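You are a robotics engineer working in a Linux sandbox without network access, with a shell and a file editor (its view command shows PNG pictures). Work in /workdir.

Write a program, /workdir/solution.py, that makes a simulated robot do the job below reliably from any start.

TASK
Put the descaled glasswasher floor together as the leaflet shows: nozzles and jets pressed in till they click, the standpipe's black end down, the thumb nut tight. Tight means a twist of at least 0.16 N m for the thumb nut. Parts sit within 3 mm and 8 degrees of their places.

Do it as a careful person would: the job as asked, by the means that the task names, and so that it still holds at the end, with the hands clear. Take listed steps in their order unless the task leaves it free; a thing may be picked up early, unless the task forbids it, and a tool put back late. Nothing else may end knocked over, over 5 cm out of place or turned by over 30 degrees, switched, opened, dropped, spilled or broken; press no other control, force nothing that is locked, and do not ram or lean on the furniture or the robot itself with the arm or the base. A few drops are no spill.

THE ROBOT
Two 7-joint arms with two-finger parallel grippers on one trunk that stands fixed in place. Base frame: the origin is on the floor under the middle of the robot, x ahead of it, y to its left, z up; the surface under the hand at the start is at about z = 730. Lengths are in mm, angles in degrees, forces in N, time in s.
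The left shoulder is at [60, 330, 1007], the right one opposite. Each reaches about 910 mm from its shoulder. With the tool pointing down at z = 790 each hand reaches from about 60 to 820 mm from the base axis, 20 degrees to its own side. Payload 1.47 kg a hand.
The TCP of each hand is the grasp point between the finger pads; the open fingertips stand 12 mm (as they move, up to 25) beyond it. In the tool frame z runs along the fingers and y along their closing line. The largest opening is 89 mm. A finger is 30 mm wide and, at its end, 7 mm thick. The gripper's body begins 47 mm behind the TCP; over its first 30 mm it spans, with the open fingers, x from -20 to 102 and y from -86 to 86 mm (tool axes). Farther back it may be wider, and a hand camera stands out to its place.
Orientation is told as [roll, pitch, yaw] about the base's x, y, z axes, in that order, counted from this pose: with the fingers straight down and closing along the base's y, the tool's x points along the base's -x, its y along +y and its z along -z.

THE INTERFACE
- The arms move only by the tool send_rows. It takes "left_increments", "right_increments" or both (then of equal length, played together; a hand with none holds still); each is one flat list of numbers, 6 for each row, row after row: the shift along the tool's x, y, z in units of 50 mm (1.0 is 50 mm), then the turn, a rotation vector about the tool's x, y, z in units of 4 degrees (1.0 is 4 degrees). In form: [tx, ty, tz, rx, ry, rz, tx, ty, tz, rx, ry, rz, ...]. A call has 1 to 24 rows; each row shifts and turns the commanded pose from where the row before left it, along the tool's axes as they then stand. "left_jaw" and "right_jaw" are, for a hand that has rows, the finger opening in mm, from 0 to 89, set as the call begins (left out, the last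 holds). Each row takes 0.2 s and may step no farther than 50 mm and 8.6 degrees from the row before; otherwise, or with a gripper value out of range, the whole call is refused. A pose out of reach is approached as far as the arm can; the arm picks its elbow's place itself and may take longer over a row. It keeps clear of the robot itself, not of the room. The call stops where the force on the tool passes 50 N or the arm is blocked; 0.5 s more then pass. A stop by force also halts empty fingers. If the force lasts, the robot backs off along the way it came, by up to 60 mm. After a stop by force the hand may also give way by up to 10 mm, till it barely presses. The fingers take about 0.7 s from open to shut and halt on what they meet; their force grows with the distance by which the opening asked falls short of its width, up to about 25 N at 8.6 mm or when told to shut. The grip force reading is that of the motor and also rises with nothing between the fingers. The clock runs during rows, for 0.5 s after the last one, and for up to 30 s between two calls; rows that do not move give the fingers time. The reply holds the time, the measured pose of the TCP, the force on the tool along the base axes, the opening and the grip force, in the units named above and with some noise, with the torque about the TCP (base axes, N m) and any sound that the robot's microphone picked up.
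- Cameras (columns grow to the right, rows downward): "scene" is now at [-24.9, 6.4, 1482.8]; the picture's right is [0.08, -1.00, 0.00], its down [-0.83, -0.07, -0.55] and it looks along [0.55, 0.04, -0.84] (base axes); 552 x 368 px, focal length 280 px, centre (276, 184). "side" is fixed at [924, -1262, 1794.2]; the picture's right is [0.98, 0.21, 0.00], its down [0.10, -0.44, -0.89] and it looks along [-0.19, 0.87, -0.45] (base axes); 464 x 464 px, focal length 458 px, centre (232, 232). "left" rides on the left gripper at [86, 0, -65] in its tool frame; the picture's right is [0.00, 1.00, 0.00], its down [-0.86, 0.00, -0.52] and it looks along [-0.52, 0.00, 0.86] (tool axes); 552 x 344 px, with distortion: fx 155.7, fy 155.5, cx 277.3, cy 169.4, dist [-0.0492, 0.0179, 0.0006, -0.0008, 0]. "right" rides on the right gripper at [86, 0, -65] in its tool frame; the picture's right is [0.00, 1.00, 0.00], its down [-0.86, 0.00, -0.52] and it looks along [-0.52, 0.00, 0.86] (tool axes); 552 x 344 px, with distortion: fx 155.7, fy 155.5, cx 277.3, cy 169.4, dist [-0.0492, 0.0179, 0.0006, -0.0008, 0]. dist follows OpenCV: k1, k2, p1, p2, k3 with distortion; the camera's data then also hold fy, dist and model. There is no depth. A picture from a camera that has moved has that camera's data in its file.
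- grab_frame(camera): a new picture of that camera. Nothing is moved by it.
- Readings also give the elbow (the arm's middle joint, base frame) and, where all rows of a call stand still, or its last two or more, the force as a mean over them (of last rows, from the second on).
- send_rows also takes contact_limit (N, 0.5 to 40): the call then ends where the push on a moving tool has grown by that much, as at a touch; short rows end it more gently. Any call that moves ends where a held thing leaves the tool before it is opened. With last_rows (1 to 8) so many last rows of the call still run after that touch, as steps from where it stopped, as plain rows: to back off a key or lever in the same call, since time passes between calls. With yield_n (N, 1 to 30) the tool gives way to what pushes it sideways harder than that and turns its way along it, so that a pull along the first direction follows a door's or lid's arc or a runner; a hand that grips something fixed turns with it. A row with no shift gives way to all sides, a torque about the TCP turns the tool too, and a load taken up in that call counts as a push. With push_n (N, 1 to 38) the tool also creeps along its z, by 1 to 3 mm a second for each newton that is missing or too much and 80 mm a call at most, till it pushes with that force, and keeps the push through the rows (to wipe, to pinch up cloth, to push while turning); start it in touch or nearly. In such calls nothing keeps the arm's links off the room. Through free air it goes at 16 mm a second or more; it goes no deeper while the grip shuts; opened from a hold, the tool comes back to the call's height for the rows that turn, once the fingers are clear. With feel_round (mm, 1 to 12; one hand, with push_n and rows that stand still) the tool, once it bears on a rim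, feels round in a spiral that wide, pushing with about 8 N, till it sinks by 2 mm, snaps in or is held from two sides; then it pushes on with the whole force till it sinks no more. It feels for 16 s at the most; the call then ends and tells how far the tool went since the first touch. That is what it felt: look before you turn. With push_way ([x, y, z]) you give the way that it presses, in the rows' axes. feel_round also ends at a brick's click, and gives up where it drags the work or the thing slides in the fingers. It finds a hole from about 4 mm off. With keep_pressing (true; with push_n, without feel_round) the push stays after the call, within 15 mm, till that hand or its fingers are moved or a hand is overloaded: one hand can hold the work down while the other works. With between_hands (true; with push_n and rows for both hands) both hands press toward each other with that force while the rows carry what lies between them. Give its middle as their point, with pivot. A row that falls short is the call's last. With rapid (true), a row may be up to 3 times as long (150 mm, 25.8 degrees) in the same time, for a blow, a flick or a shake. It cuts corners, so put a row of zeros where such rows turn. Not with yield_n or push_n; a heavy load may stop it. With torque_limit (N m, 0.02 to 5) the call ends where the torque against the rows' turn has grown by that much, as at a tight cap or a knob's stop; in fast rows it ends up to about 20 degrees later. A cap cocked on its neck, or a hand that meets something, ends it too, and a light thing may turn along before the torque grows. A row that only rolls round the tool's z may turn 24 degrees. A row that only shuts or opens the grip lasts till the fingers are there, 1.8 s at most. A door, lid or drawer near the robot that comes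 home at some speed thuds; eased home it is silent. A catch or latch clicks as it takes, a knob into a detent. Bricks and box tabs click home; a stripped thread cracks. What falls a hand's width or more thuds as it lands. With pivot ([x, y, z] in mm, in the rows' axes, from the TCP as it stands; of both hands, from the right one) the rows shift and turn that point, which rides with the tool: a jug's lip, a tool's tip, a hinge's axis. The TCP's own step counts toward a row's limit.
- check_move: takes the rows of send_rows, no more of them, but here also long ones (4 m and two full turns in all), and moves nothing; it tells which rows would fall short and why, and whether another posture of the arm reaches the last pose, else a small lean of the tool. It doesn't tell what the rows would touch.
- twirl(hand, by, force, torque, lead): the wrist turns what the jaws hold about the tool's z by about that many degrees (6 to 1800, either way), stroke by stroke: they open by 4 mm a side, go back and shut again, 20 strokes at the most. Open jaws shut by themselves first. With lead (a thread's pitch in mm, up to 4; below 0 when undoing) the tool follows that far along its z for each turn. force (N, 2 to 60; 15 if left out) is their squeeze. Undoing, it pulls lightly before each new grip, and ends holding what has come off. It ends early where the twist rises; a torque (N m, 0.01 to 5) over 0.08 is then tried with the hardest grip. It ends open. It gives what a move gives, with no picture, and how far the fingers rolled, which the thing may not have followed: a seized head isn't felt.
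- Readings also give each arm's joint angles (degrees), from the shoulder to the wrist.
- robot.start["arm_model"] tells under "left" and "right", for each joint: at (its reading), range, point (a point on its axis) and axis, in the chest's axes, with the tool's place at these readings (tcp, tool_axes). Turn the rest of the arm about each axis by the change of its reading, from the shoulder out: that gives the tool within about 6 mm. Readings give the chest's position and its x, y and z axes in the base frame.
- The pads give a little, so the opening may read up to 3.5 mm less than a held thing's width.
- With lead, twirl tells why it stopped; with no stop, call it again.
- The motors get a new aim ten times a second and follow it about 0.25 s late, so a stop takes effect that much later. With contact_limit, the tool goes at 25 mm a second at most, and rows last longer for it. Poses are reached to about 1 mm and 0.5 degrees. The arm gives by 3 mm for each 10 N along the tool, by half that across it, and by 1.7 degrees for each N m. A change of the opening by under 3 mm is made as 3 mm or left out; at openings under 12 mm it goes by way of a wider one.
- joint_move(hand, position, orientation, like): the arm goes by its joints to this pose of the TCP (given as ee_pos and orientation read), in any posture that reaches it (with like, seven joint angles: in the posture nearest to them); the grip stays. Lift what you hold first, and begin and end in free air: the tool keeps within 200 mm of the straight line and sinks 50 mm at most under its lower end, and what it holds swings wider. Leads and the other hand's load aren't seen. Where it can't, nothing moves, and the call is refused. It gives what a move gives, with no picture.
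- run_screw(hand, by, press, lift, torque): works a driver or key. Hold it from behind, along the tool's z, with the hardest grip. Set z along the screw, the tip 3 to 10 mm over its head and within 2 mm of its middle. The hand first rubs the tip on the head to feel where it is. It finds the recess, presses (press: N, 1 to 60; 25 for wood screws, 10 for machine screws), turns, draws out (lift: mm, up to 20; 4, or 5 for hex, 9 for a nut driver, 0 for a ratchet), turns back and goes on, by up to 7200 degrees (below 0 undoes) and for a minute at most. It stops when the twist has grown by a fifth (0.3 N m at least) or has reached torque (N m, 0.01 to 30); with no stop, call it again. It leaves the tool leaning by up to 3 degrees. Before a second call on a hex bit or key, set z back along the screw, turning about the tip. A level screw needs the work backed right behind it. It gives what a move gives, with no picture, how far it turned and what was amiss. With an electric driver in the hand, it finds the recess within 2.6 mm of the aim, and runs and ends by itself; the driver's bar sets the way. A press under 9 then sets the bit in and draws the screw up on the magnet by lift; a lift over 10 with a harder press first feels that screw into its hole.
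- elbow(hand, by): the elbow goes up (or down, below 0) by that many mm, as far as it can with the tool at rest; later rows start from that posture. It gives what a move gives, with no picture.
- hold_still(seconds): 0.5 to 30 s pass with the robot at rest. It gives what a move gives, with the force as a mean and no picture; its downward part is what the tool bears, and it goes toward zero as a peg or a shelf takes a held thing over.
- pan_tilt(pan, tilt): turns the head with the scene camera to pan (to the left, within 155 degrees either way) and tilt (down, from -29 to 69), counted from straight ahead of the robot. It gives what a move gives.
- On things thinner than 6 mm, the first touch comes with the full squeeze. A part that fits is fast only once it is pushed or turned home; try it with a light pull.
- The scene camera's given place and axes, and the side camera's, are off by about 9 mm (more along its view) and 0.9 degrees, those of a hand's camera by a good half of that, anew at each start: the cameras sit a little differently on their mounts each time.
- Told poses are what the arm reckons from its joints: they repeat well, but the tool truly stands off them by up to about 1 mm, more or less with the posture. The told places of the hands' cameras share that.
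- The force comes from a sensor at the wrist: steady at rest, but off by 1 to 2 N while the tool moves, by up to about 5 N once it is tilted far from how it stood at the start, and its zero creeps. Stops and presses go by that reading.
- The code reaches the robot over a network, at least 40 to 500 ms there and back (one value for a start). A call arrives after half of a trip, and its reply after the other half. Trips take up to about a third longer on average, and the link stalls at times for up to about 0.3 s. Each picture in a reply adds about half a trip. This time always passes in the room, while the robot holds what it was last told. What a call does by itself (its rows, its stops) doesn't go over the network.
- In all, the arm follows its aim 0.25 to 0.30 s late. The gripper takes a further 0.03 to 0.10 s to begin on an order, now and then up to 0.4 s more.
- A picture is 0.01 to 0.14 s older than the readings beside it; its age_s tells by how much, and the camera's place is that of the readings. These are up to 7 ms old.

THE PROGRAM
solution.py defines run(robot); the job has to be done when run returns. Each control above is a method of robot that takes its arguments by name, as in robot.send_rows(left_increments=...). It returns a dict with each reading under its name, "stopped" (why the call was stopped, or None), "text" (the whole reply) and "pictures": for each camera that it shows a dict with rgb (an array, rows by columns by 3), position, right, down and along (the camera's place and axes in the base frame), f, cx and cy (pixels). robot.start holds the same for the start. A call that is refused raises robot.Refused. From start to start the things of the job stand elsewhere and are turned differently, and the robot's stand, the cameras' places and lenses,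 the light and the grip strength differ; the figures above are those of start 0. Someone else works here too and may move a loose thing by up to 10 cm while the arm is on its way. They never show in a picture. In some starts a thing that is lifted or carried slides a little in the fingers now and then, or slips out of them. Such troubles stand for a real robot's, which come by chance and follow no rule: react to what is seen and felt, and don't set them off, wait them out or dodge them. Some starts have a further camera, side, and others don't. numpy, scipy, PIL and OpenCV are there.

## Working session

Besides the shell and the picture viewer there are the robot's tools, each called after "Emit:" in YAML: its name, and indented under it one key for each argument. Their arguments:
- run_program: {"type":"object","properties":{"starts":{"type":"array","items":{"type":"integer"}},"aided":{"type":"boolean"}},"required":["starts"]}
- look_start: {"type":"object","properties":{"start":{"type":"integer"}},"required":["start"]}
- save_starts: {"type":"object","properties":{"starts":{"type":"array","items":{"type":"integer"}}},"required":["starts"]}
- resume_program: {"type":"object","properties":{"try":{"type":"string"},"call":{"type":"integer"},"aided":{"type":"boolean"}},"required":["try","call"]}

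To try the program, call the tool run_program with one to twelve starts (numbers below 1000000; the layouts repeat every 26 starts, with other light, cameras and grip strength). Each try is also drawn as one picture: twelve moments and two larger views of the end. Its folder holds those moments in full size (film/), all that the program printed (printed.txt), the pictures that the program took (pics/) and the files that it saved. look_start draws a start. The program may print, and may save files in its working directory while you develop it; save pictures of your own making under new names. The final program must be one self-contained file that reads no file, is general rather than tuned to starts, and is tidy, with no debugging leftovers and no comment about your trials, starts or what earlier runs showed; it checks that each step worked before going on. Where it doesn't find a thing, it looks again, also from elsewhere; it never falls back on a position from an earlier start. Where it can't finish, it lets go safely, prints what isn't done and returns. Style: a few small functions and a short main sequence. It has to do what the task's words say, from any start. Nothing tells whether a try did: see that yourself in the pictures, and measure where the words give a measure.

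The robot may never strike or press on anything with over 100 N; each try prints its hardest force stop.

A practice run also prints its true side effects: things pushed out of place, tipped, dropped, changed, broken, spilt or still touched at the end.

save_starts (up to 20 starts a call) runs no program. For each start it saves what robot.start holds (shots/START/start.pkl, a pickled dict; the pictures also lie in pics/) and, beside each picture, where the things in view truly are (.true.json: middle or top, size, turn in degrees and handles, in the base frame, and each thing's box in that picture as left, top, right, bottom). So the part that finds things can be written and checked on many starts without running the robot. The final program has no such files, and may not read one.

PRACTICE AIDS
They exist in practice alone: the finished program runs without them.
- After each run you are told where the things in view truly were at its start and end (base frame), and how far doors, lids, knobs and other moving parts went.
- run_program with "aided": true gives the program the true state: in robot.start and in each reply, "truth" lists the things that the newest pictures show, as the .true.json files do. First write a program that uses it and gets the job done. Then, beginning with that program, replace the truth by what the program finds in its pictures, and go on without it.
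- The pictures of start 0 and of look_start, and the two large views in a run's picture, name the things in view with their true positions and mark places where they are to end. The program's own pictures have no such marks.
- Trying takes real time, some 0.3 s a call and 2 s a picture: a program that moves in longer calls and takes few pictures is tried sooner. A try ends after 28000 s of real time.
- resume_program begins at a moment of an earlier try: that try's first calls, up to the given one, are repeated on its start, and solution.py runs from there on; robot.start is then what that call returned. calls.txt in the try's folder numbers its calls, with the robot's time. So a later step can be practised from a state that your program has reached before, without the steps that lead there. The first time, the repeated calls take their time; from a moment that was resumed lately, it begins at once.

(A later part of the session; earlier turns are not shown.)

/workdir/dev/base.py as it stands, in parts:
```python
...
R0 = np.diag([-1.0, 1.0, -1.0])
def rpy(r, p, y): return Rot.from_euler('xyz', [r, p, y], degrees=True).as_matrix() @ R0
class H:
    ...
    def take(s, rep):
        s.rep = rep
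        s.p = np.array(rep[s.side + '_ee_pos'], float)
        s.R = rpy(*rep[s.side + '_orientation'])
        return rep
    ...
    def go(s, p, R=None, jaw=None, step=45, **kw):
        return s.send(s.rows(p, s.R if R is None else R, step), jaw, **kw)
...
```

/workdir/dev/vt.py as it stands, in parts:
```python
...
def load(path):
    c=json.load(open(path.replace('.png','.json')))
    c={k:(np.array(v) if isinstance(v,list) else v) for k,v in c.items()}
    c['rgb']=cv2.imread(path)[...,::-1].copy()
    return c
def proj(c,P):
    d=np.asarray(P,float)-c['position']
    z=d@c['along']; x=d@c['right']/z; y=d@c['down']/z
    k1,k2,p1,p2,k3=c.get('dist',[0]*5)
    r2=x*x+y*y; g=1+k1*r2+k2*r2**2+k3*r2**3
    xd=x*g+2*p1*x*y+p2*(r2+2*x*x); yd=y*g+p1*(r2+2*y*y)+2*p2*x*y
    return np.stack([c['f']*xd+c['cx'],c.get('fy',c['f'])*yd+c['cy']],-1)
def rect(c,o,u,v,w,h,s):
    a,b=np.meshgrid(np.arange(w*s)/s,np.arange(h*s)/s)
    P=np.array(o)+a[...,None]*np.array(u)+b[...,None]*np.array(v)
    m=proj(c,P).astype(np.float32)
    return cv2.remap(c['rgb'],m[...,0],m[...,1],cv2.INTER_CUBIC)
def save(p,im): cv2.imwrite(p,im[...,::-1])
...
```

View /tmp/a.png

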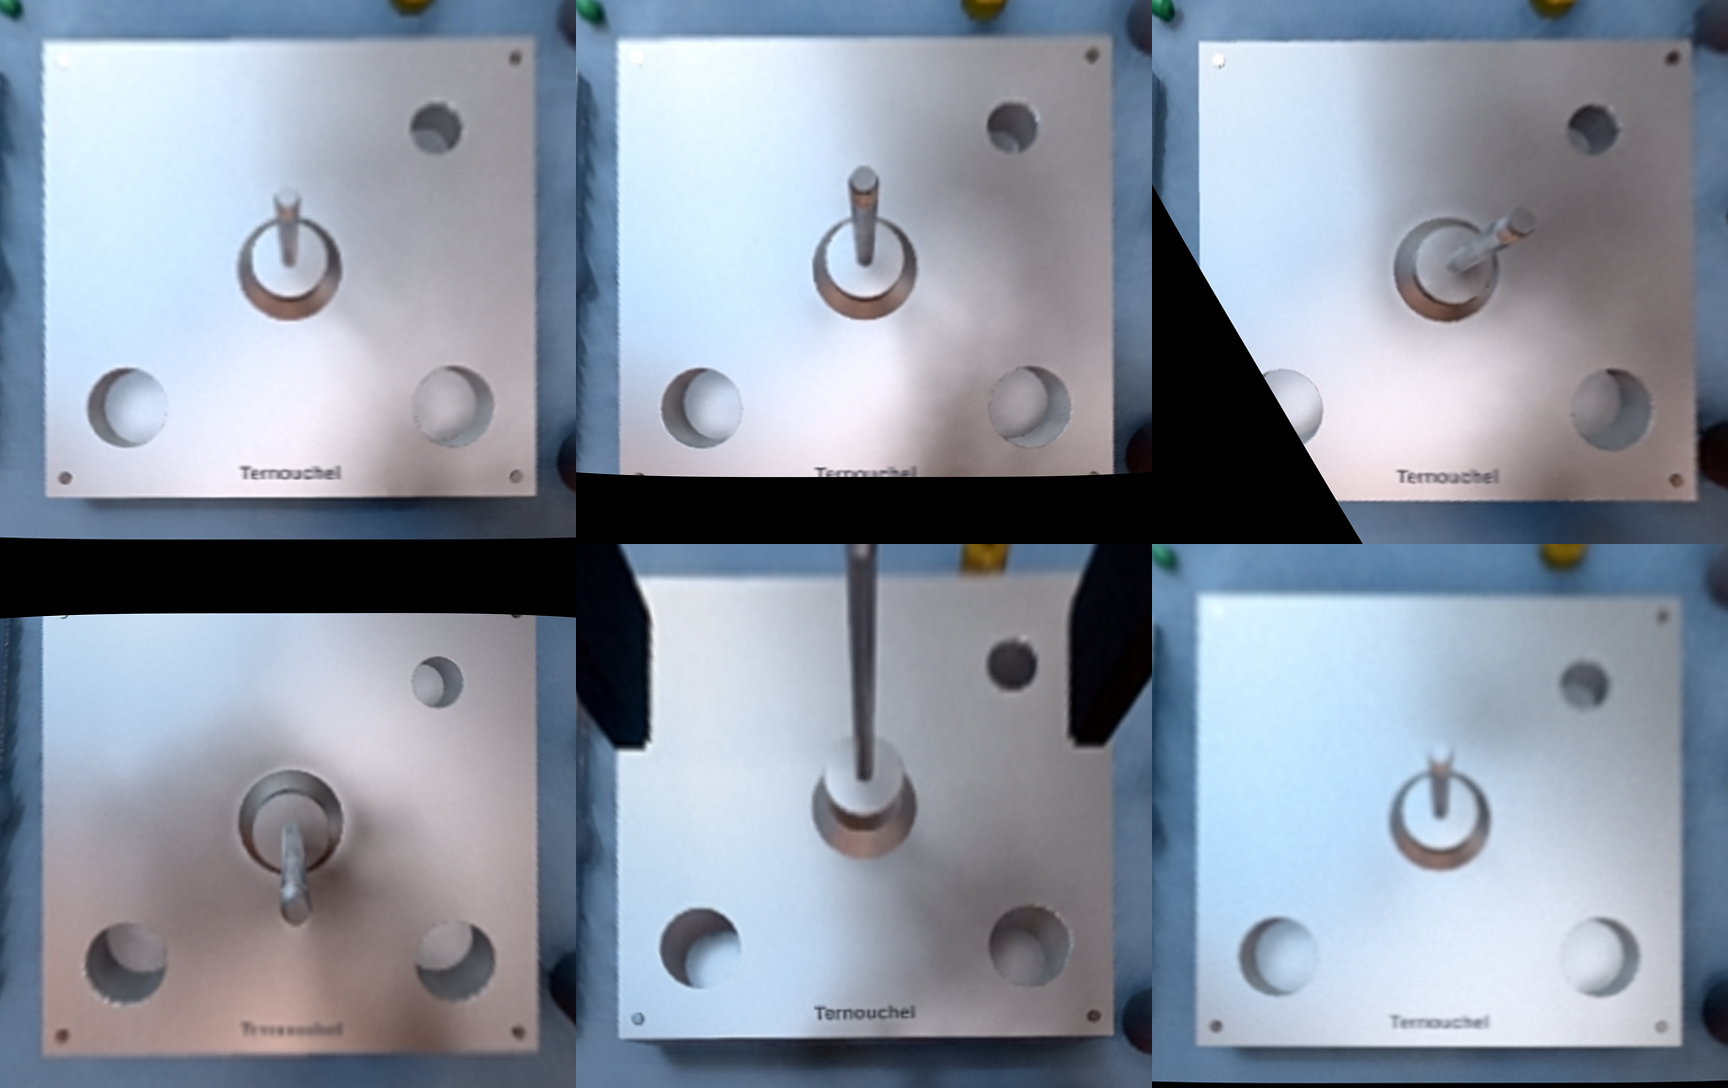

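View /tmp/b.png

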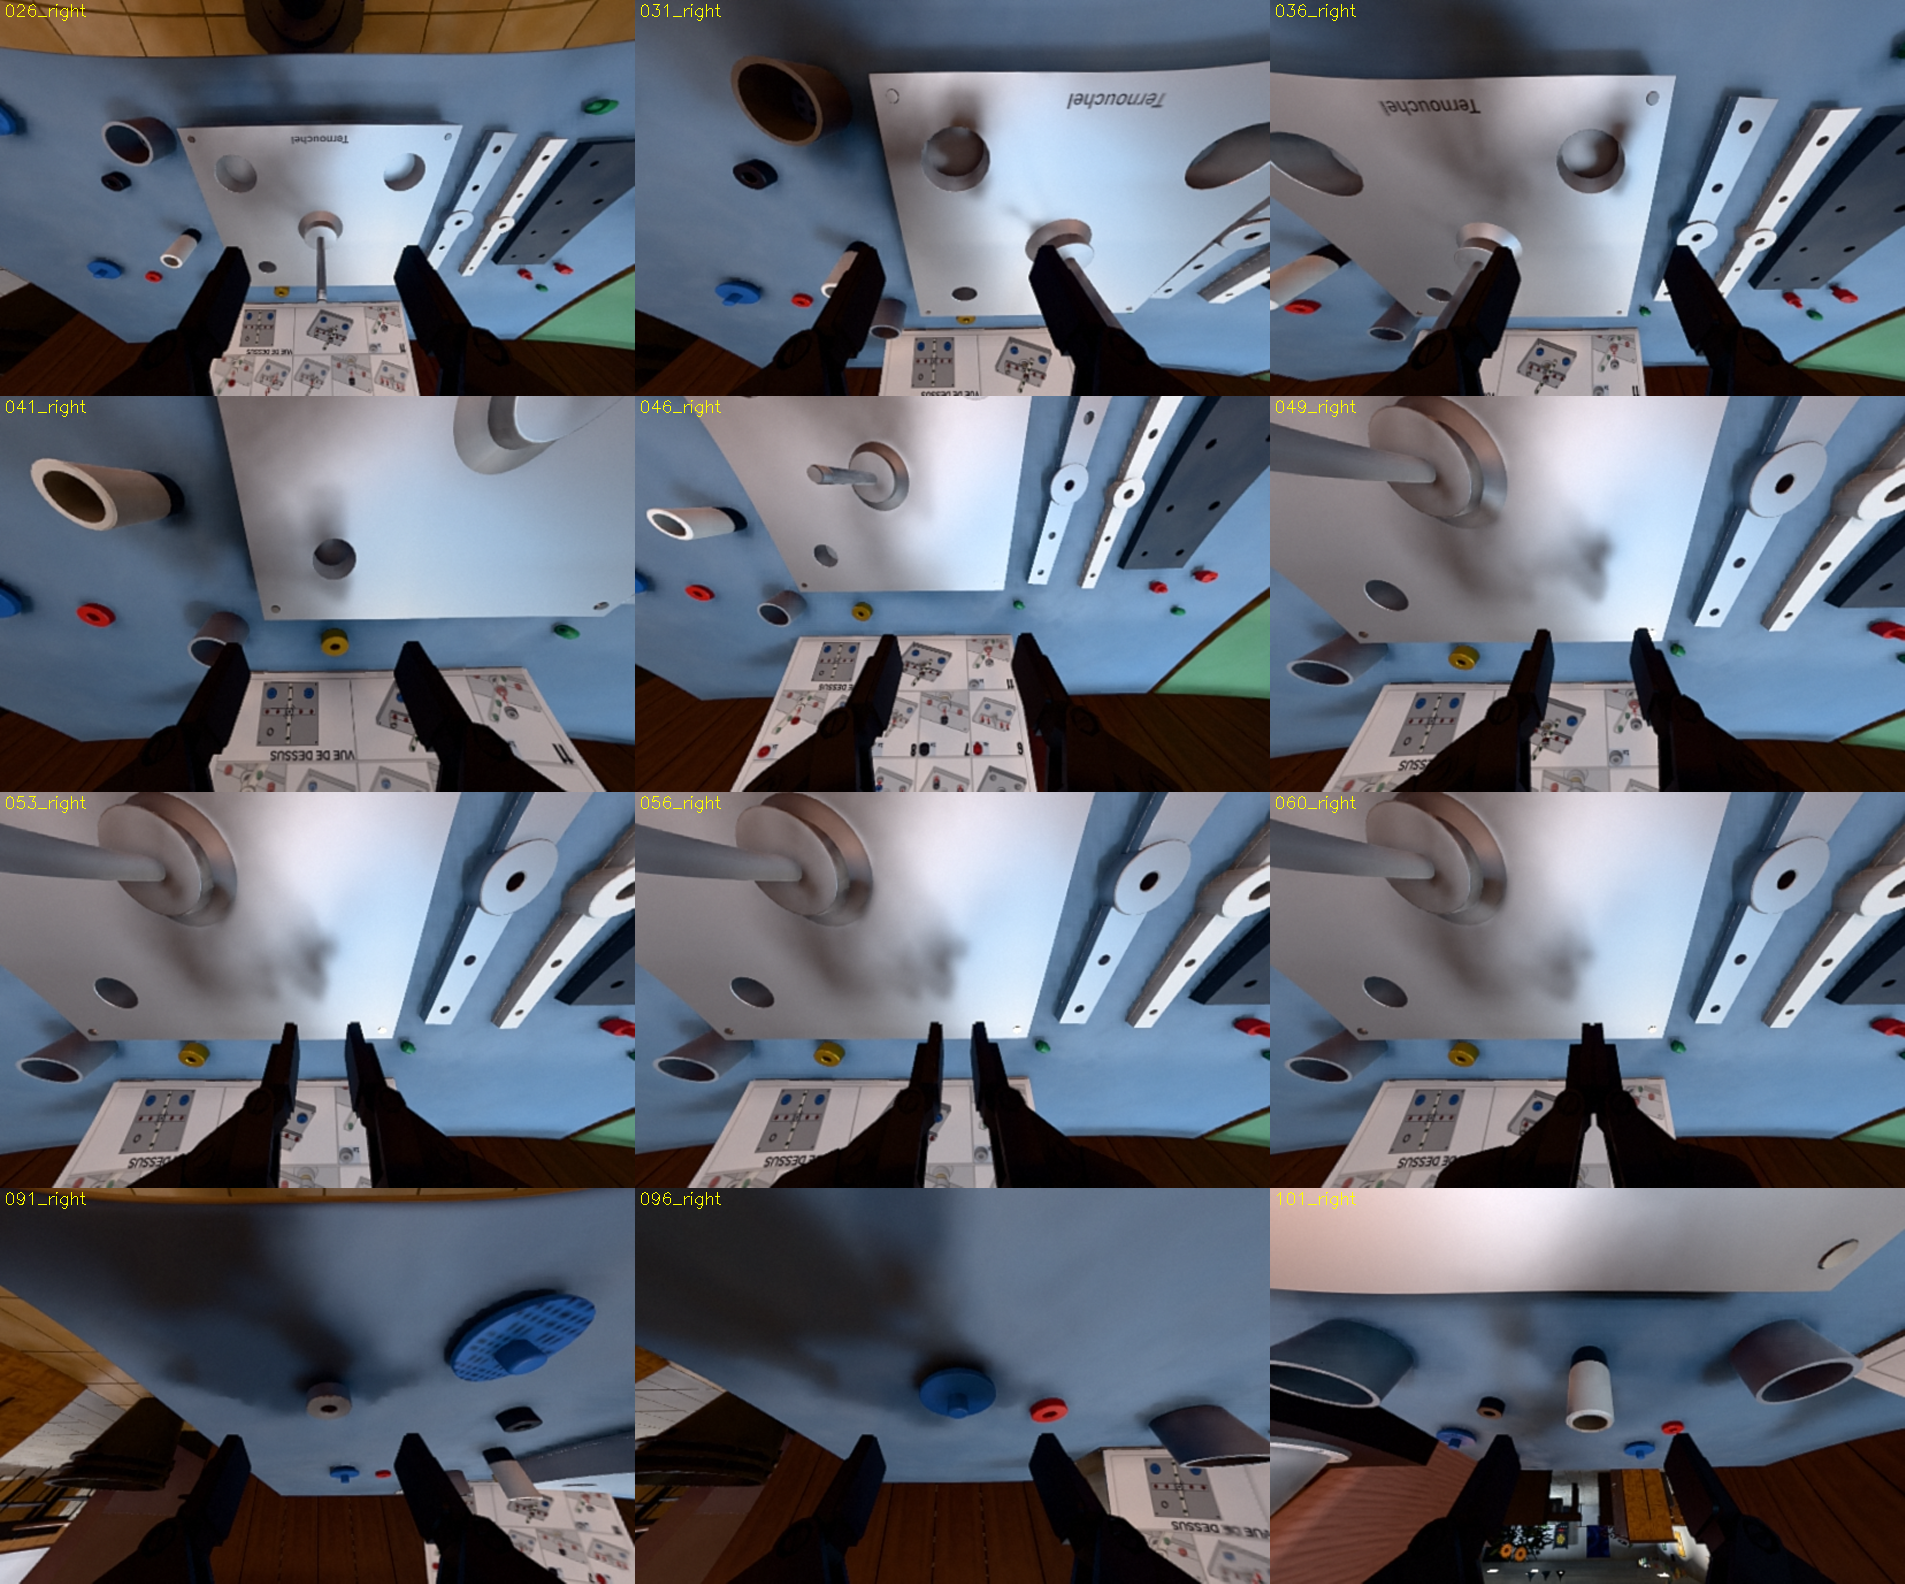

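```bash
cd /workdir/dev; cat > fit.py <<'EOF'
from vt import *
from scipy.optimize import least_squares
from scipy.spatial.transform import Rotation as Rot
from scipy import ndimage as ndi
def corr(c, he):
    A=np.stack([c['right'],c['down'],c['along']],1)
    B=A@Rot.from_rotvec(he[3:6],degrees=True).as_matrix()
    d=dict(c); d['position']=c['position']+A@he[:3]; d['right'],d['down'],d['along']=B.T
    if len(he)>6: d['f']=c['f']*(1+he[6]/100); d['fy']=c['fy']*(1+he[6]/100)
    return d
def circle(c,r,n=48):
    a=np.arange(n)*2*np.pi/n
    u=np.stack([np.cos(a),np.sin(a),0*a],1)
    return np.array(c)+r*u, np.stack([-np.sin(a),np.cos(a),0*a],1)
def line(a,b,n=40):
    a,b=np.array(a,float),np.array(b,float)
    t=np.linspace(0.03,0.97,n)[:,None]
    return a+t*(b-a), np.tile((b-a)/np.linalg.norm(b-a),(n,1))
def cat(L): return np.vstack([l[0] for l in L]),np.vstack([l[1] for l in L])
def place(m,x,y,yaw):
    R=Rot.from_euler('z',yaw,degrees=True).as_matrix()
    return m[0]@R.T+[x,y,0], m[1]@R.T
def find_edges(c,P,T,rng,thr=4):
    if 'sm' not in c: raise
    uv=proj(c,P); t=proj(c,P+0.5*T)-uv; t/=np.linalg.norm(t,axis=1)[:,None]+1e-9
    n=np.stack([t[:,1],-t[:,0]],1)
    s=np.arange(-rng-1,rng+1.01,0.25)
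    prof=0
    for k in (-1,0,1):
        q=(uv[:,None]+s[None,:,None]*n[:,None]+k*t[:,None]).astype(np.float32)
        prof=prof+cv2.remap(c['sm'],q[...,0],q[...,1],cv2.INTER_LINEAR)/3
    g=np.linalg.norm(prof[:,4:]-prof[:,:-4],axis=2); s=s[2:-2]
    i=np.argmax((g*np.exp(-0.5*(s/rng)**2))[:,1:-1],1)+1; r=np.arange(len(P))
    for _ in range(3):
        i=np.clip(i+(g[r,i+1]>g[r,i])*1-(g[r,i-1]>g[r,i])*1,1,len(s)-2)
    a,b,d=g[r,i-1],g[r,i],g[r,i+1]
    off=s[i]+0.25*np.clip(0.5*(a-d)/np.minimum(a-2*b+d,-1e-6),-1,1)
    dd=P-c['position']
    ok=(b>thr)&(uv[:,0]>8)&(uv[:,0]<544)&(uv[:,1]>8)&(uv[:,1]<336)&(dd@c['along']>0.45*np.linalg.norm(dd,axis=1))
    return uv+off[:,None]*n,n,ok*np.minimum(b/20,1)
def prep(c):
    c['sm']=cv2.GaussianBlur(c['rgb'].astype(np.float32),(0,0),0.7); return c
def floor_model(g):
    a,b,r,c,d,r2,rb,W,D=g
    z=765
    C=[[-W,-D,z],[W,-D,z],[W,D,z],[-W,D,z]]
    return cat([line(C[i],C[(i+1)%4]) for i in range(4)]+[circle([a,b,z],r),circle([-a,b,z],r),circle([c,d,z],r2,32),circle([0,0,z],rb)])
def overlay(c,P,s=3,crop=None):
    im=cv2.resize(c['rgb'],None,fx=s,fy=s,interpolation=cv2.INTER_CUBIC)
    for u,v in (proj(c,P)+0.5)*s-0.5:
        if abs(u)<5000 and abs(v)<5000: cv2.circle(im,(int(round(u)),int(round(v))),1,(255,255,0),-1)
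    return im
EOF
cat > t1.py <<'EOF'
from fit import *
import pickle
np.set_printoptions(precision=2,suppress=True,linewidth=200)
L=pickle.load(open('../runs/005_start0/log.pkl','rb'))
for side,idx in (('right',list(range(0,14))),('left',[21,22,23,24])):
    V=[prep(L[i]['pic']) for i in idx]
    x=np.r_[np.zeros(7),465,50,-90, 100,-85,24.7,90,85,15.7,31,150,140]
    for it,rng in enumerate((6,4,3,2,2,1.5)):
        P,T=place(floor_model(x[10:]),*x[7:10])
        E=[find_edges(corr(c,x[:7]),P,T,rng) for c in V]
        def res(y):
            P,T=place(floor_model(y[10:]),*y[7:10])
            pri=(y-x)*(np.r_[np.zeros(6),100,np.zeros(3),np.ones(9)*100] if it<3 else np.r_[np.zeros(17),100,100])
            return np.concatenate([w*np.sum((proj(corr(c,y[:7]),P)-m)*n,1) for c,(m,n,w) in zip(V,E)]+[pri])
        r=least_squares(res,x,loss='cauchy',f_scale=0.3*rng/1.5); x=r.x
        print(side,x,np.median(np.abs(r.fun[r.fun!=0])))
    for c,(m,n,w) in zip(V,E):
        P,T=place(floor_model(x[10:]),*x[7:10])
        def res(y):
            return w*np.sum((proj(corr(corr(c,x[:7]),y),P)-m)*n,1)
        r=least_squares(res,np.zeros(6),loss='cauchy',f_scale=0.3)
        def res2(y):
            return w*np.sum((proj(corr(c,x[:7]),P+y)-m)*n,1)
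        r2=least_squares(res2,np.zeros(3),loss='cauchy',f_scale=0.3)
        print(r.x,'%.3f'%np.median(np.abs(r.fun[w>0])),r2.x,'%.3f'%np.median(np.abs(r2.fun[w>0])))
    np.save(f'/tmp/he_{side}.npy',x)
EOF
python3 t1.py
```

```text
right [ -1.79  -4.48   4.06   0.02   0.19   0.41   0.   464.36  49.3  -90.02 100.   -85.    24.46  90.    85.    15.19  31.53 150.29 140.01] 0.23534254068519853
right [ -1.7   -4.56   4.2    0.02   0.17   0.44   0.   464.35  49.31 -90.05  99.99 -85.    24.47  90.    85.    15.19  31.76 150.29 140.01] 0.19942994274000447
right [ -1.7   -4.57   4.2    0.02   0.16   0.44   0.   464.34  49.3  -90.05  99.99 -85.    24.47  89.99  85.    15.19  31.76 150.28 140.02] 0.1967179084888046
right [ -1.66  -4.57   4.14   0.02   0.16   0.44   0.06 464.35  49.27 -90.07  99.8  -84.95  24.55  89.56  84.88  15.33  31.77 150.28 140.02] 0.1901810637545374
right [ -1.66  -4.57   4.16   0.02   0.16   0.44   0.05 464.35  49.27 -90.07  99.8  -84.95  24.56  89.56  84.88  15.33  31.77 150.28 140.02] 0.19205431631418646
right [ -1.64  -4.56   4.09   0.02   0.16   0.45   0.09 464.34  49.28 -90.07  99.78 -84.94  24.56  89.55  84.85  15.3   31.77 150.28 140.02] 0.18939642336774473
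[ 2.    0.41  0.01  0.02 -0.28 -0.16] 0.091 [-0.25 -0.06 -0.19] 0.130
[ 1.12 -0.05 -0.1   0.01 -0.22 -0.07] 0.115 [ 0.09  0.03 -0.05] 0.139
[-0.07 -0.41 -0.1  -0.07  0.03 -0.04] 0.115 [ 0.   -0.09  0.02] 0.123
[-0.66  0.79 -0.28  0.16  0.11  0.04] 0.139 [ 0.   -0.13 -0.43] 0.153
[ 0.04  1.07  0.39  0.18 -0.02 -0.06] 0.115 [ 0.36 -0.12  0.01] 0.143
[ 0.47  0.47  0.36  0.14 -0.08 -0.07] 0.122 [0.   0.04 0.3 ] 0.139
[ 0.16  1.11  0.24  0.18  0.01 -0.03] 0.141 [ 0.11  0.13 -0.14] 0.136
[ 0.24  0.68 -0.06  0.11  0.01  0.  ] 0.142 [-0.3  -0.06 -0.29] 0.146
[ 0.77  0.45 -0.2   0.02 -0.1  -0.04] 0.147 [-0.23 -0.24 -0.34] 0.163
[ 0.19 -0.    0.07 -0.05 -0.08 -0.04] 0.170 [-0.17  0.08  0.1 ] 0.187
[ 0.18 -0.24  0.11  0.02 -0.   -0.04] 0.211 [ 0.15 -0.16  0.21] 0.225
[-0.16 -0.59 -0.24 -0.13 -0.1  -0.08] 0.159 [0.38 0.53 0.21] 0.183
[ 0.68 -0.61 -0.24 -0.04 -0.11 -0.1 ] 0.099 [ 0.43 -0.01 -0.3 ] 0.119
[-0.19 -0.34  0.07 -0.02 -0.01 -0.04] 0.118 [0.15 0.27 0.18] 0.127
left [  0.54  -0.67   2.45  -0.27  -0.04  -0.45   0.   464.14  50.09 -89.79 100.   -84.53  24.7   90.    85.    15.7   31.   150.   140.  ] 0.21845210157229478
left [  0.48  -0.69   2.5   -0.27   0.    -0.53   0.   464.13  50.07 -89.7   99.99 -84.53  24.7   90.    85.    15.7   31.01 150.   140.  ] 0.2027579246698835
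left [  0.47  -0.63   2.53  -0.26   0.02  -0.57   0.   464.12  50.07 -89.66  99.99 -84.53  24.7   90.    85.    15.69  31.01 150.01 140.  ] 0.196775318775884
left [  0.25  -1.27   1.95  -0.39  -0.04  -0.24   0.29 464.27  50.14 -89.98  99.28 -84.65  24.6   89.43  84.26  14.67  31.5  150.01 140.  ] 0.12720148344232834
left [  0.26  -1.24   1.95  -0.39  -0.05  -0.2    0.3  464.31  50.14 -90.01  99.28 -84.64  24.61  89.4   84.24  14.7   31.49 150.01 140.  ] 0.1385812438988474
left [  0.28  -1.22   1.94  -0.38  -0.03  -0.27   0.3  464.3   50.14 -89.93  99.29 -84.65  24.61  89.4   84.28  14.7   31.49 150.01 140.  ] 0.13662477513348126
[ 1.14  0.66  0.38  0.14 -0.18 -0.06] 0.096 [0.02 0.01 0.14] 0.119
[ 0.4  -0.15  0.02 -0.04 -0.07 -0.03] 0.118 [-0.03 -0.01  0.06] 0.128
[-0.25 -0.33 -0.09 -0.07  0.04  0.02] 0.118 [ 0.03 -0.   -0.  ] 0.123
[-1.25 -0.38 -0.37 -0.09  0.28  0.02] 0.096 [-0.03 -0.07 -0.21] 0.135
```

```bash
cd /workdir/dev; cat > t2.py <<'EOF'
from fit import *
import pickle,glob
np.set_printoptions(precision=2,suppress=True,linewidth=200)
V=[]
for f in sorted(glob.glob('../runs/00[45]_start0/pics/*_right.png')+glob.glob('../runs/00[45]_start0/pics/*_left.png')):
    side='right' if 'right' in f else 'left'
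    c=corr(prep(load(f)),np.load(f'/tmp/he_{side}.npy')[:7]); c['name']=f[8:11]+f[-14:-4]; V.append(c)
pickle.dump(V,open('/tmp/V.pkl','wb'))
def views(p,dmax):
    out=[]
    for c in V:
        d=np.array(p)-c['position']; uv=proj(c,np.array(p,float))
        if np.linalg.norm(d)<dmax and d@c['along']>0.6*np.linalg.norm(d) and 20<uv[0]<530 and 20<uv[1]<200 : out.append(c)
    return out
def fitc(name,x,dmax=260,free=(1,1,1,1)):
    x=np.array(x,float); W=views(x[:3],dmax)
    for rng in (3,2,1.5,1.5):
        P,T=circle(x[:3],x[3],32)
        E=[find_edges(c,P,T,rng) for c in W]
        def res(y):
            P,T=circle(y[:3],y[3],32)
            return np.concatenate([w*np.sum((proj(c,P)-m)*n,1) for c,(m,n,w) in zip(W,E)]+[(y-x)*(1-np.array(free))*100+1e-3*(y-x)])
        r=least_squares(res,x,loss='cauchy',f_scale=0.3); x=r.x
    print(name,len(W),x,'%.2f'%np.median(np.abs(r.fun[r.fun!=0])))
    return x
if __name__=='__main__':
    fitc('boss top',[464.4,49.3,782,22])
    fitc('spindle top',[464.4,49.3,868,5])
    fitc('wash hub',[472,266,748,22]); fitc('wash bore',[472,266,748,5.5])
    fitc('rinse hub',[482,343,747,17]); fitc('rinse bore',[482,343,747,5.5])
    for d in (-110,-55,55,110):
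        fitc(f'wash hole {d}',[472+d*np.cos(np.radians(-3)),266+d*np.sin(np.radians(-3)),745,4],200)
        fitc(f'rinse hole {d}',[482+d*np.cos(np.radians(1)),343+d*np.sin(np.radians(1)),745,3.3],200)
    fitc('cup out',[341,-155,770,24]); fitc('cup in',[341,-155,770,20.5])
    fitc('pipe out',[507,-170,788,15]); fitc('pipe in',[507,-170,788,11])
    fitc('lid',[313,-319,741,26]); fitc('knob',[313,-319,753,7])
    fitc('lid',[592,-375,741,26]); fitc('knob',[592,-375,753,7])
    fitc('bush',[663,-34,745,16]); fitc('bush in',[663,-34,745,5.5])
    fitc('spacer',[399,-237,744,13]); fitc('spacer in',[399,-237,744,5.5])
    fitc('washer',[622,-298,738,14.5]); fitc('washer in',[622,-298,738,5.5])
    fitc('nut',[358,-412,746,16]); fitc('nut in',[358,-412,746,5.5])
EOF
python3 t2.py
cat > t3.py <<'EOF'
from fit import *
import pickle
V=pickle.load(open('/tmp/V.pkl','rb'))
def side(c,p,w=70,h=50,s=7,z0=725):
    d=np.array(p[:2])-c['position'][:2]; d/=np.linalg.norm(d); u=np.array([d[1],-d[0],0])
    im=rect(c,np.array([p[0],p[1],z0+h])-u*w/2,u,[0,0,-1],w,h,s)
    im=np.clip((im/255.)**0.6*255,0,255).astype(np.uint8)
    for z in range(0,h,5):
        cv2.line(im,(0,int((h-z)*s)),(12,int((h-z)*s)),(255,255,0),1); cv2.putText(im,str(z+z0),(14,int((h-z)*s)),0,0.35,(255,255,0))
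    for x in range(-30,31,5): cv2.line(im,(int((w/2+x)*s),0),(int((w/2+x)*s),10),(255,255,0),1)
    el=np.degrees(np.arctan2(c['position'][2]-p[2],np.linalg.norm(np.array(p[:2])-c['position'][:2])))
    cv2.putText(im,c['name']+' el %d'%el,(60,25),0,0.5,(255,255,0))
    return im
def best(p,n=1):
    out=[]
    for c in V:
        d=np.array(p)-c['position']; uv=proj(c,np.array(p,float))
        if d@c['along']>0.5*np.linalg.norm(d) and 20<uv[0]<530 and 20<uv[1]<330 and not (uv[1]>205 and abs(uv[0]-277)>50): out.append((np.linalg.norm(d)*(1+3*abs(d[2])/np.linalg.norm(d))**2,c))
    return [c for _,c in sorted(out,key=lambda t:t[0])[:n]]
ims=[]
for p,z0,h in [((592,-375,740),715,55),((313,-319,740),715,55),((358,-412,740),715,55),((507,-170,750),715,55),((464.4,49.3,780),750,55),((464.4,49.3,850),825,55),((440,533,740),715,55),((310,503,740),715,55)]:
    ims+= [side(c,p,z0=z0,h=h,s=6) for c in best(p,2)]
save('/tmp/a.png',np.vstack([np.hstack(ims[i:i+4]) for i in range(0,16,4)]))
EOF
python3 t3.py
```

```text
boss top 18 [464.54  49.43 785.04  21.55] 0.36
spindle top 18 [464.63  49.84 865.71   4.74] 0.36
wash hub 8 [472.51 265.92 747.42  21.76] 0.35
wash bore 8 [472.09 265.86 747.19   5.45] 0.24
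rinse hub 5 [481.36 342.96 746.81  16.86] 0.22
rinse bore 5 [481.15 342.96 746.8    5.21] 0.14
wash hole -110 3 [357.28 271.82 743.52   4.83] 0.19
rinse hole -110 2 [369.17 341.52 743.16   3.7 ] 0.14
wash hole -55 1 [416.07 270.04 744.57   1.33] 0.20
rinse hole -55 3 [426.12 342.25 743.01   3.77] 0.21
wash hole 55 2 [531.79 263.18 743.74   4.82] 0.24
rinse hole 55 3 [536.   343.91 743.27   3.23] 0.16
wash hole 110 1 [584.76 261.04 746.59   4.21] 0.08
rinse hole 110 1 [591.68 344.09 744.56   2.99] 0.03
cup out 2 [ 340.22 -153.98  770.68   22.18] 0.42
cup in 2 [ 339.5  -155.67  770.67   20.52] 0.21
pipe out 1 [ 506.17 -169.94  787.46   14.67] 0.18
pipe in 1 [ 506.28 -170.32  787.54   10.88] 0.06
lid 3 [ 311.34 -318.49  741.55   25.59] 0.21
knob 3 [ 311.   -318.62  753.56    6.18] 0.15
lid 3 [ 590.81 -374.78  740.33   25.8 ] 0.18
knob 3 [ 591.21 -375.08  751.75    6.84] 0.24
bush 1 [662.32 -33.6  744.63  15.82] 0.15
bush in 1 [662.17 -33.77 744.6    5.51] 0.12
spacer 3 [ 398.01 -236.79  743.9    12.87] 0.18
spacer in 3 [ 397.94 -236.79  743.98    5.27] 0.11
washer 3 [ 620.49 -297.66  737.5    14.16] 0.19
washer in 3 [ 621.   -297.44  737.24    5.41] 0.24
nut 2 [ 360.36 -410.39  745.43   15.61] 0.21
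nut in 2 [ 359.44 -410.42  746.27    5.23] 0.18
```

View /tmp/a.png

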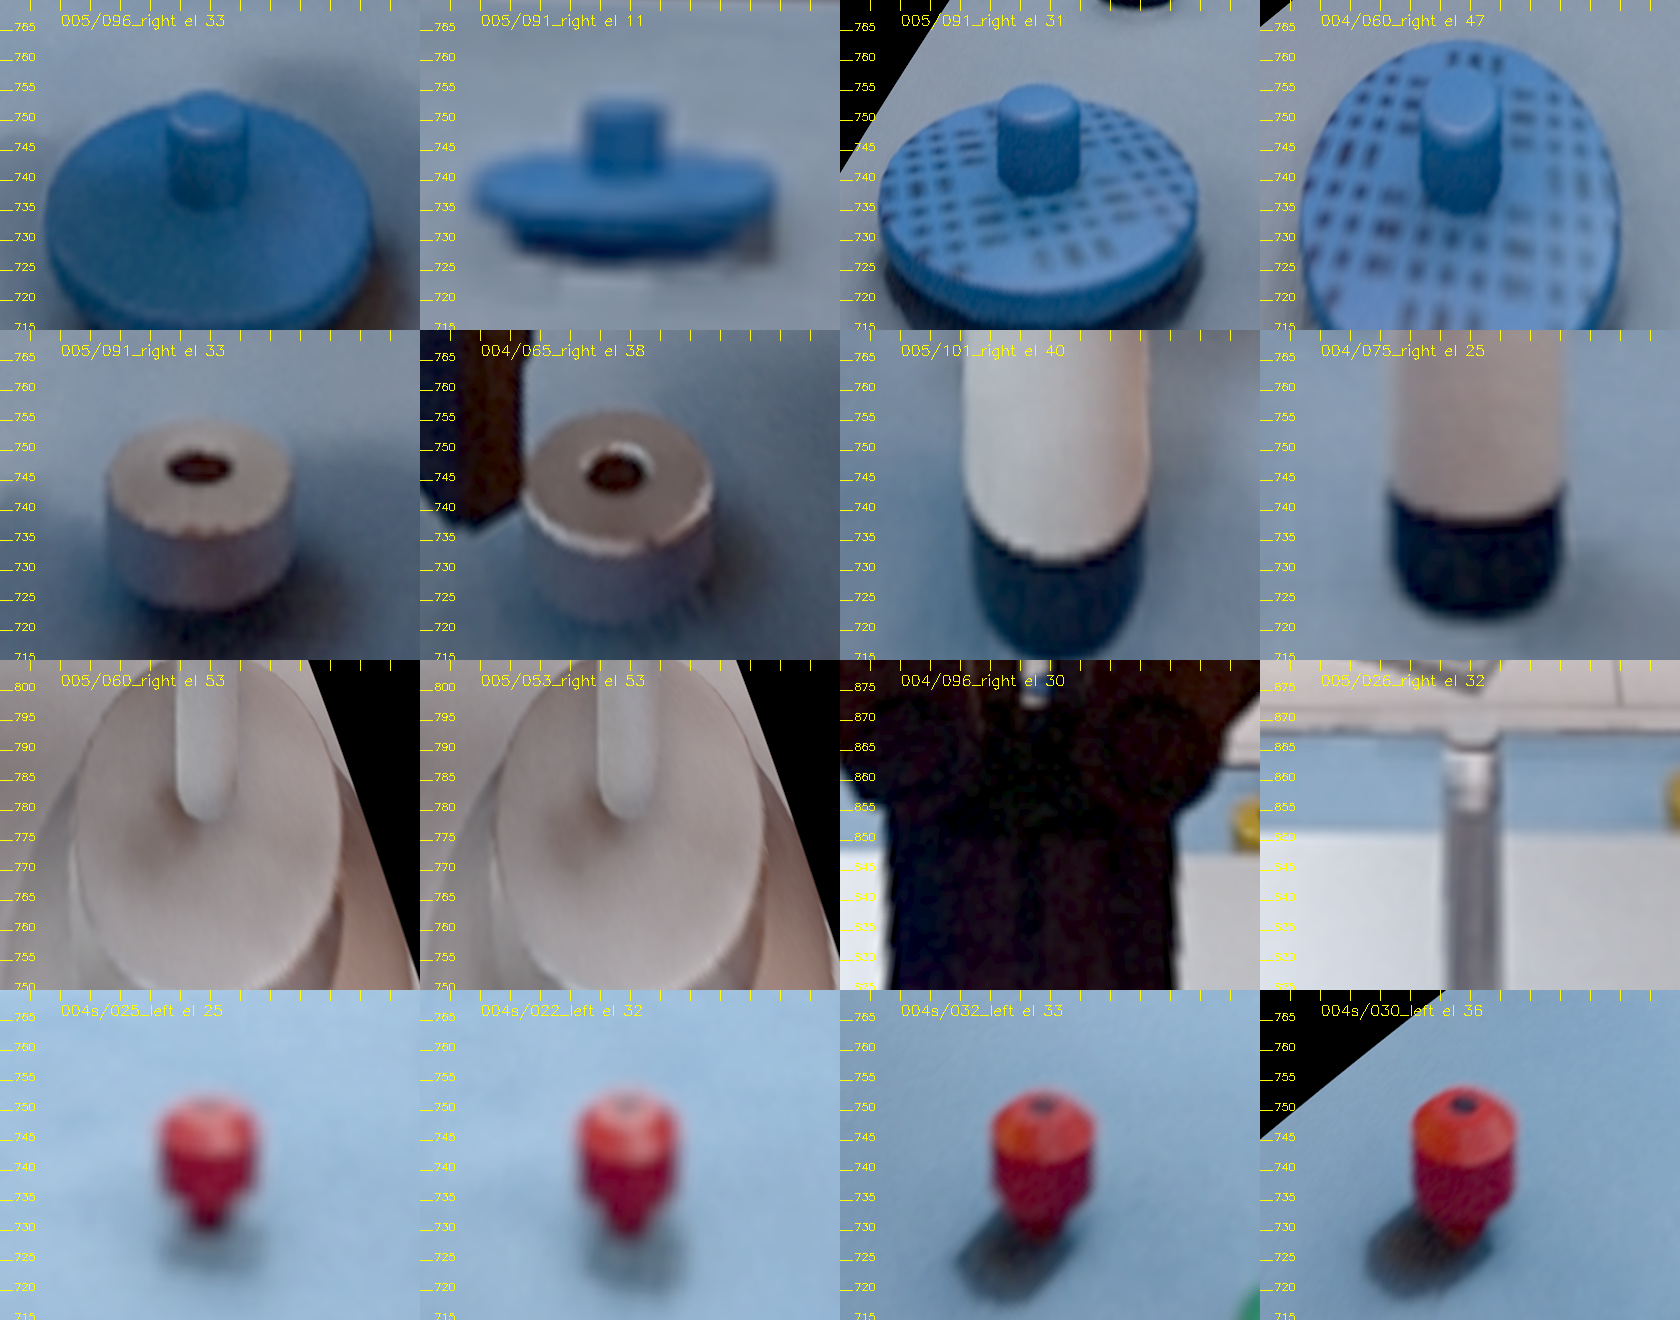

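```bash
cd /workdir/dev; cat > ex3.py <<'EOF'
def run(robot):
    np.set_printoptions(precision=2, suppress=True)
    L, R = H(robot, 'left'), H(robot, 'right')
    import builtins
    def quiet(h, rows, **kw):
        a = {h.side + '_increments': [float(x) for x in np.ravel(rows)]}
        p0 = h.p.copy()
        h.take(robot.send_rows(**a, **kw))
        return h.p - p0
    R.go([450, -330, 950], rpy(0,0,-90)); R.go([550, -330, 850], rpy(0,0,-179))
    print(robot.elbow(hand='right', by=200)['text'])
    R.take(robot.hold_still(seconds=0.5))
    for d in [(0,0,0),(0,0,0),(0.2,0,0),(0.2,0,0),(0.2,0,0),(0.2,0,0),(-0.2,0,0),(-0.2,0,0),(-0.2,0,0),(-0.2,0,0),(0,0.5,0),(0,0.5,0),(0,0.5,0),(0,-0.5,0),(0,-0.5,0),(0,0,-5),(0,0,-5),(0,0,-5),(0,0,5),(0,0,5),(0,0,5),(0,0,-5),(20,0,0),(0,0,0),(-20,0,0),(0,0,0),(20,0,0),(-20,0,0),(0,20,0),(0,-20,0),(0,0,40),(0,0,-40),(0,0,40),(0,0,-40)]:
        row = np.r_[R.R.T @ np.array(d) / 50, 0, 0, 0]
        ch = quiet(R, [row])
        print(d, ch, R.p, R.rep['right_orientation'])
    for d in [(0,0,40),(0,0,-40),(30,0,0),(-30,0,0),(0,30,0),(0,-30,0)]:
        row = np.r_[R.R.T @ np.array(d) / 50, 0, 0, 0]
        ch = quiet(R, [row*0.4,row*0.3,row*0.2,row*0.07,row*0.03, row*0, row*0])
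        print('slow', d, ch, R.p, R.rep['right_orientation'])
    # two hands near each other
    R.go([450, -150, 980], rpy(0,0,-90), jaw=20)
    R.go([450, -60, 980], rpy(45,0,0) @ R0 @ rpy(0,0,-90))
    L.go([450, 200, 980], rpy(0,0,90), jaw=6)
    L.go([450, 60, 980], rpy(-45,0,0) @ R0 @ rpy(0,0,90))
    robot.grab_frame(camera='scene')
    rep = L.go([450, -20, 980], step=5, contact_limit=3)
    print(rep['text'])
    robot.grab_frame(camera='scene'); robot.grab_frame(camera='left'); robot.grab_frame(camera='right')
    L.go([450, 150, 980])
    robot.grab_frame(camera='left'); robot.grab_frame(camera='right')
    R.go([520, -100, 1000], rpy(0,0,-90))
    L.go([450, 200, 1000], rpy(0,0,90), jaw=14)
    R.go([520, 0, 960], rpy(40,0,0) @ R0 @ rpy(0,0,0))
    robot.grab_frame(camera='scene'); robot.grab_frame(camera='left'); robot.grab_frame(camera='right')
EOF
cat base.py ex3.py > ../solution.py
```

```text
(no output)
```

Emit:
run_program:
  starts: [0]
  aided: true

```text
start 0: the program ran to its end; ended at 87 s after 62 calls; force stops 0; side effects: none; picture: runs/006_start0/film.png
truly, at the start (base frame, mm): glasswasher floor middle [465.0, 50.0, 799.0], turned -90.0 degrees; filter cup middle [341.0, -155.0, 750.0], turned -20.0 degrees; strainer lid middle [313.0, -319.0, 741.0], turned 163.0 degrees; filter cup middle [644.0, -157.0, 750.0], turned -60.0 degrees; strainer lid middle [592.0, -375.0, 741.0], turned 153.0 degrees; standpipe middle [507.0, -170.0, 759.0], turned 11.0 degrees; bearing bush middle [663.0, -34.0, 737.0], turned 78.0 degrees; wash arm middle [472.0, 266.0, 739.0], turned -3.0 degrees; spacer middle [399.0, -237.0, 737.0], turned 19.0 degrees; rinse arm middle [482.0, 343.0, 738.0], turned 1.0 degrees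; thrust washer middle [622.0, -298.0, 734.0], turned -62.0 degrees; wash nozzle middle [440.0, 533.0, 740.0], turned 162.0 degrees; wash nozzle middle [619.0, 470.0, 740.0], turned 173.0 degrees; wash nozzle middle [310.0, 503.0, 740.0], turned -26.0 degrees; wash nozzle middle [597.0, 524.0, 740.0], turned -41.0 degrees; rinse jet middle [314.0, 362.0, 737.0], turned -102.0 degrees
truly, at the end (base frame, mm): glasswasher floor middle [465.0, 50.0, 799.0], turned -90.0 degrees; filter cup middle [341.0, -155.0, 750.0], turned -20.0 degrees; strainer lid middle [313.0, -319.0, 741.0], turned 163.0 degrees; filter cup middle [644.0, -157.0, 750.0], turned -60.0 degrees; strainer lid middle [592.0, -375.0, 741.0], turned 153.0 degrees; standpipe middle [507.0, -170.0, 759.0], turned 11.0 degrees; bearing bush middle [663.0, -34.0, 737.0], turned 78.0 degrees; wash arm middle [472.0, 266.0, 739.0], turned -3.0 degrees; spacer middle [399.0, -237.0, 737.0], turned 19.0 degrees; rinse arm middle [482.0, 343.0, 738.0], turned 1.0 degrees; thrust washer middle [622.0, -298.0, 734.0], turned -62.0 degrees; wash nozzle middle [440.0, 533.0, 740.0], turned 162.0 degrees; wash nozzle middle [619.0, 470.0, 740.0], turned 173.0 degrees; wash nozzle middle [310.0, 503.0, 740.0], turned -26.0 degrees; rinse jet middle [314.0, 362.0, 737.0], turned -102.0 degrees; rinse jet middle [653.0, 241.0, 737.0], turned 62.0 degrees
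0.8, 0.6] T [0.06, 0.06, 0.09] open 19.5 0.0 None [] J [70.2, -12.1, -48.2, 134.0, 47.1, 46.4, -99.7]
left n 12 dt 1.50 clk 65.5 [449.6 200.6 980.5] [0.2, -0.2, 90.1] F [0.1, 0.4, 0.1] T [-0.08, 0.02, 0.01] open 5.1 0.1 None [] J [25.2, -11.6, -6.2, 126.9, -1.6, 64.8, -70.2]
left n 6 dt 1.47 clk 67.5 [449.7  59.3 979.9] [0.0, 45.2, 90.1] F [0.4, 0.4, -0.1] T [-0.09, 0.07, -0.05] open 5.1 0.1 None [] J [33.9, -8.3, -14.0, 133.7, 54.9, 51.5, -105.0]
left n 16 dt 1.90 clk 71.9 [450.7  -7.7 981.2] [-0.1, 45.3, 90.0] F [0.6, 0.3, 0.4] T [-0.04, 0.07, -0.06] open 5.1 0.0 stopped in row 16 (left hand): the force on the tool changed by as much as was asked (hand on the other arm); the commanded pose now lies on the row's line, as far along as the tool got [] J [37.8, -3.1, -8.9, 128.9, 58.7, 46.0, -100.9]
clock: 71.9
left_ee_pos: [450.7, -7.7, 981.2]
left_orientation: [-0.1, 45.3, 90.0]
left_contact_force: [0.6, 0.3, 0.4]
left_ft_torque: [-0.04, 0.07, -0.06]
left_opening: 5.1
left_grasp_force: 0.0
left_joint angles: [37.8, -3.1, -8.9, 128.9, 58.7, 46.0, -100.9]
left_elbow: [92.9, 314.1, 1301.9]
right_ee_pos: [451.0, -60.9, 978.7]
right_orientation: [-0.4, 44.6, -90.3]
right_contact_force: [0.4, -0.6, 0.2]
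right_ft_torque: [0.05, 0.08, 0.08]
right_opening: 19.5
right_grasp_force: 0.0
right_joint angles: [70.1, -12.1, -48.2, 134.1, 47.1, 46.5, -99.9]
right_elbow: [88.0, -369.1, 1300.9]
left joints allow a turn about the tool's z of: [70.0, -270.0]
chest position: [-0.1, 0.2, 1007.1]
chest axes: [[1.0, 0.0, 0.0001], [0.0, 1.0, -0.0001], [-0.0001, 0.0001, 1.0]]
head pan, tilt: [4.7, 56.7]
stopped in row 16 (left hand): the force on the tool changed by as much as was asked (hand on the other arm); the commanded pose now lies on the row's line, as far along as the tool got
left n 4 dt 1.06 clk 75.1 [449.7 150.2 979.4] [-0.1, 45.3, 90.0] F [0.3, 0.2, -0.1] T [-0.06, 0.06, -0.05] open 5.1 0.1 None [] J [26.2, -12.2, -20.2, 136.2, 48.8, 60.2, -111.0]
right n 6 dt 1.20 clk 78.0 [ 519.5 -101.1 1000.3] [-0.1, -0.1, -90.1] F [0.4, -0.2, 0.5] T [0.03, 0.07, 0.0] open 19.5 0.1 None [] J [64.9, 9.6, -41.5, 102.4, 6.7, 70.6, -68.3]
left n 6 dt 1.42 clk 80.0 [ 450.6  199.7 1000.8] [-0.2, -0.1, 89.7] F [0.0, -0.1, 0.3] T [0.0, 0.02, 0.02] open 14.4 0.0 None [] J [22.0, -12.4, -3.2, 124.5, -0.9, 67.7, -71.1]
right n 13 dt 2.45 clk 85.2 [520.    0.9 959.3] [39.8, -0.1, 0.3] F [0.7, 0.0, 0.2] T [-0.02, 0.09, 0.08] open 19.5 0.1 None [] J [-48.2, 50.9, 86.4, 117.8, -26.0, 37.8, -136.4]
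```

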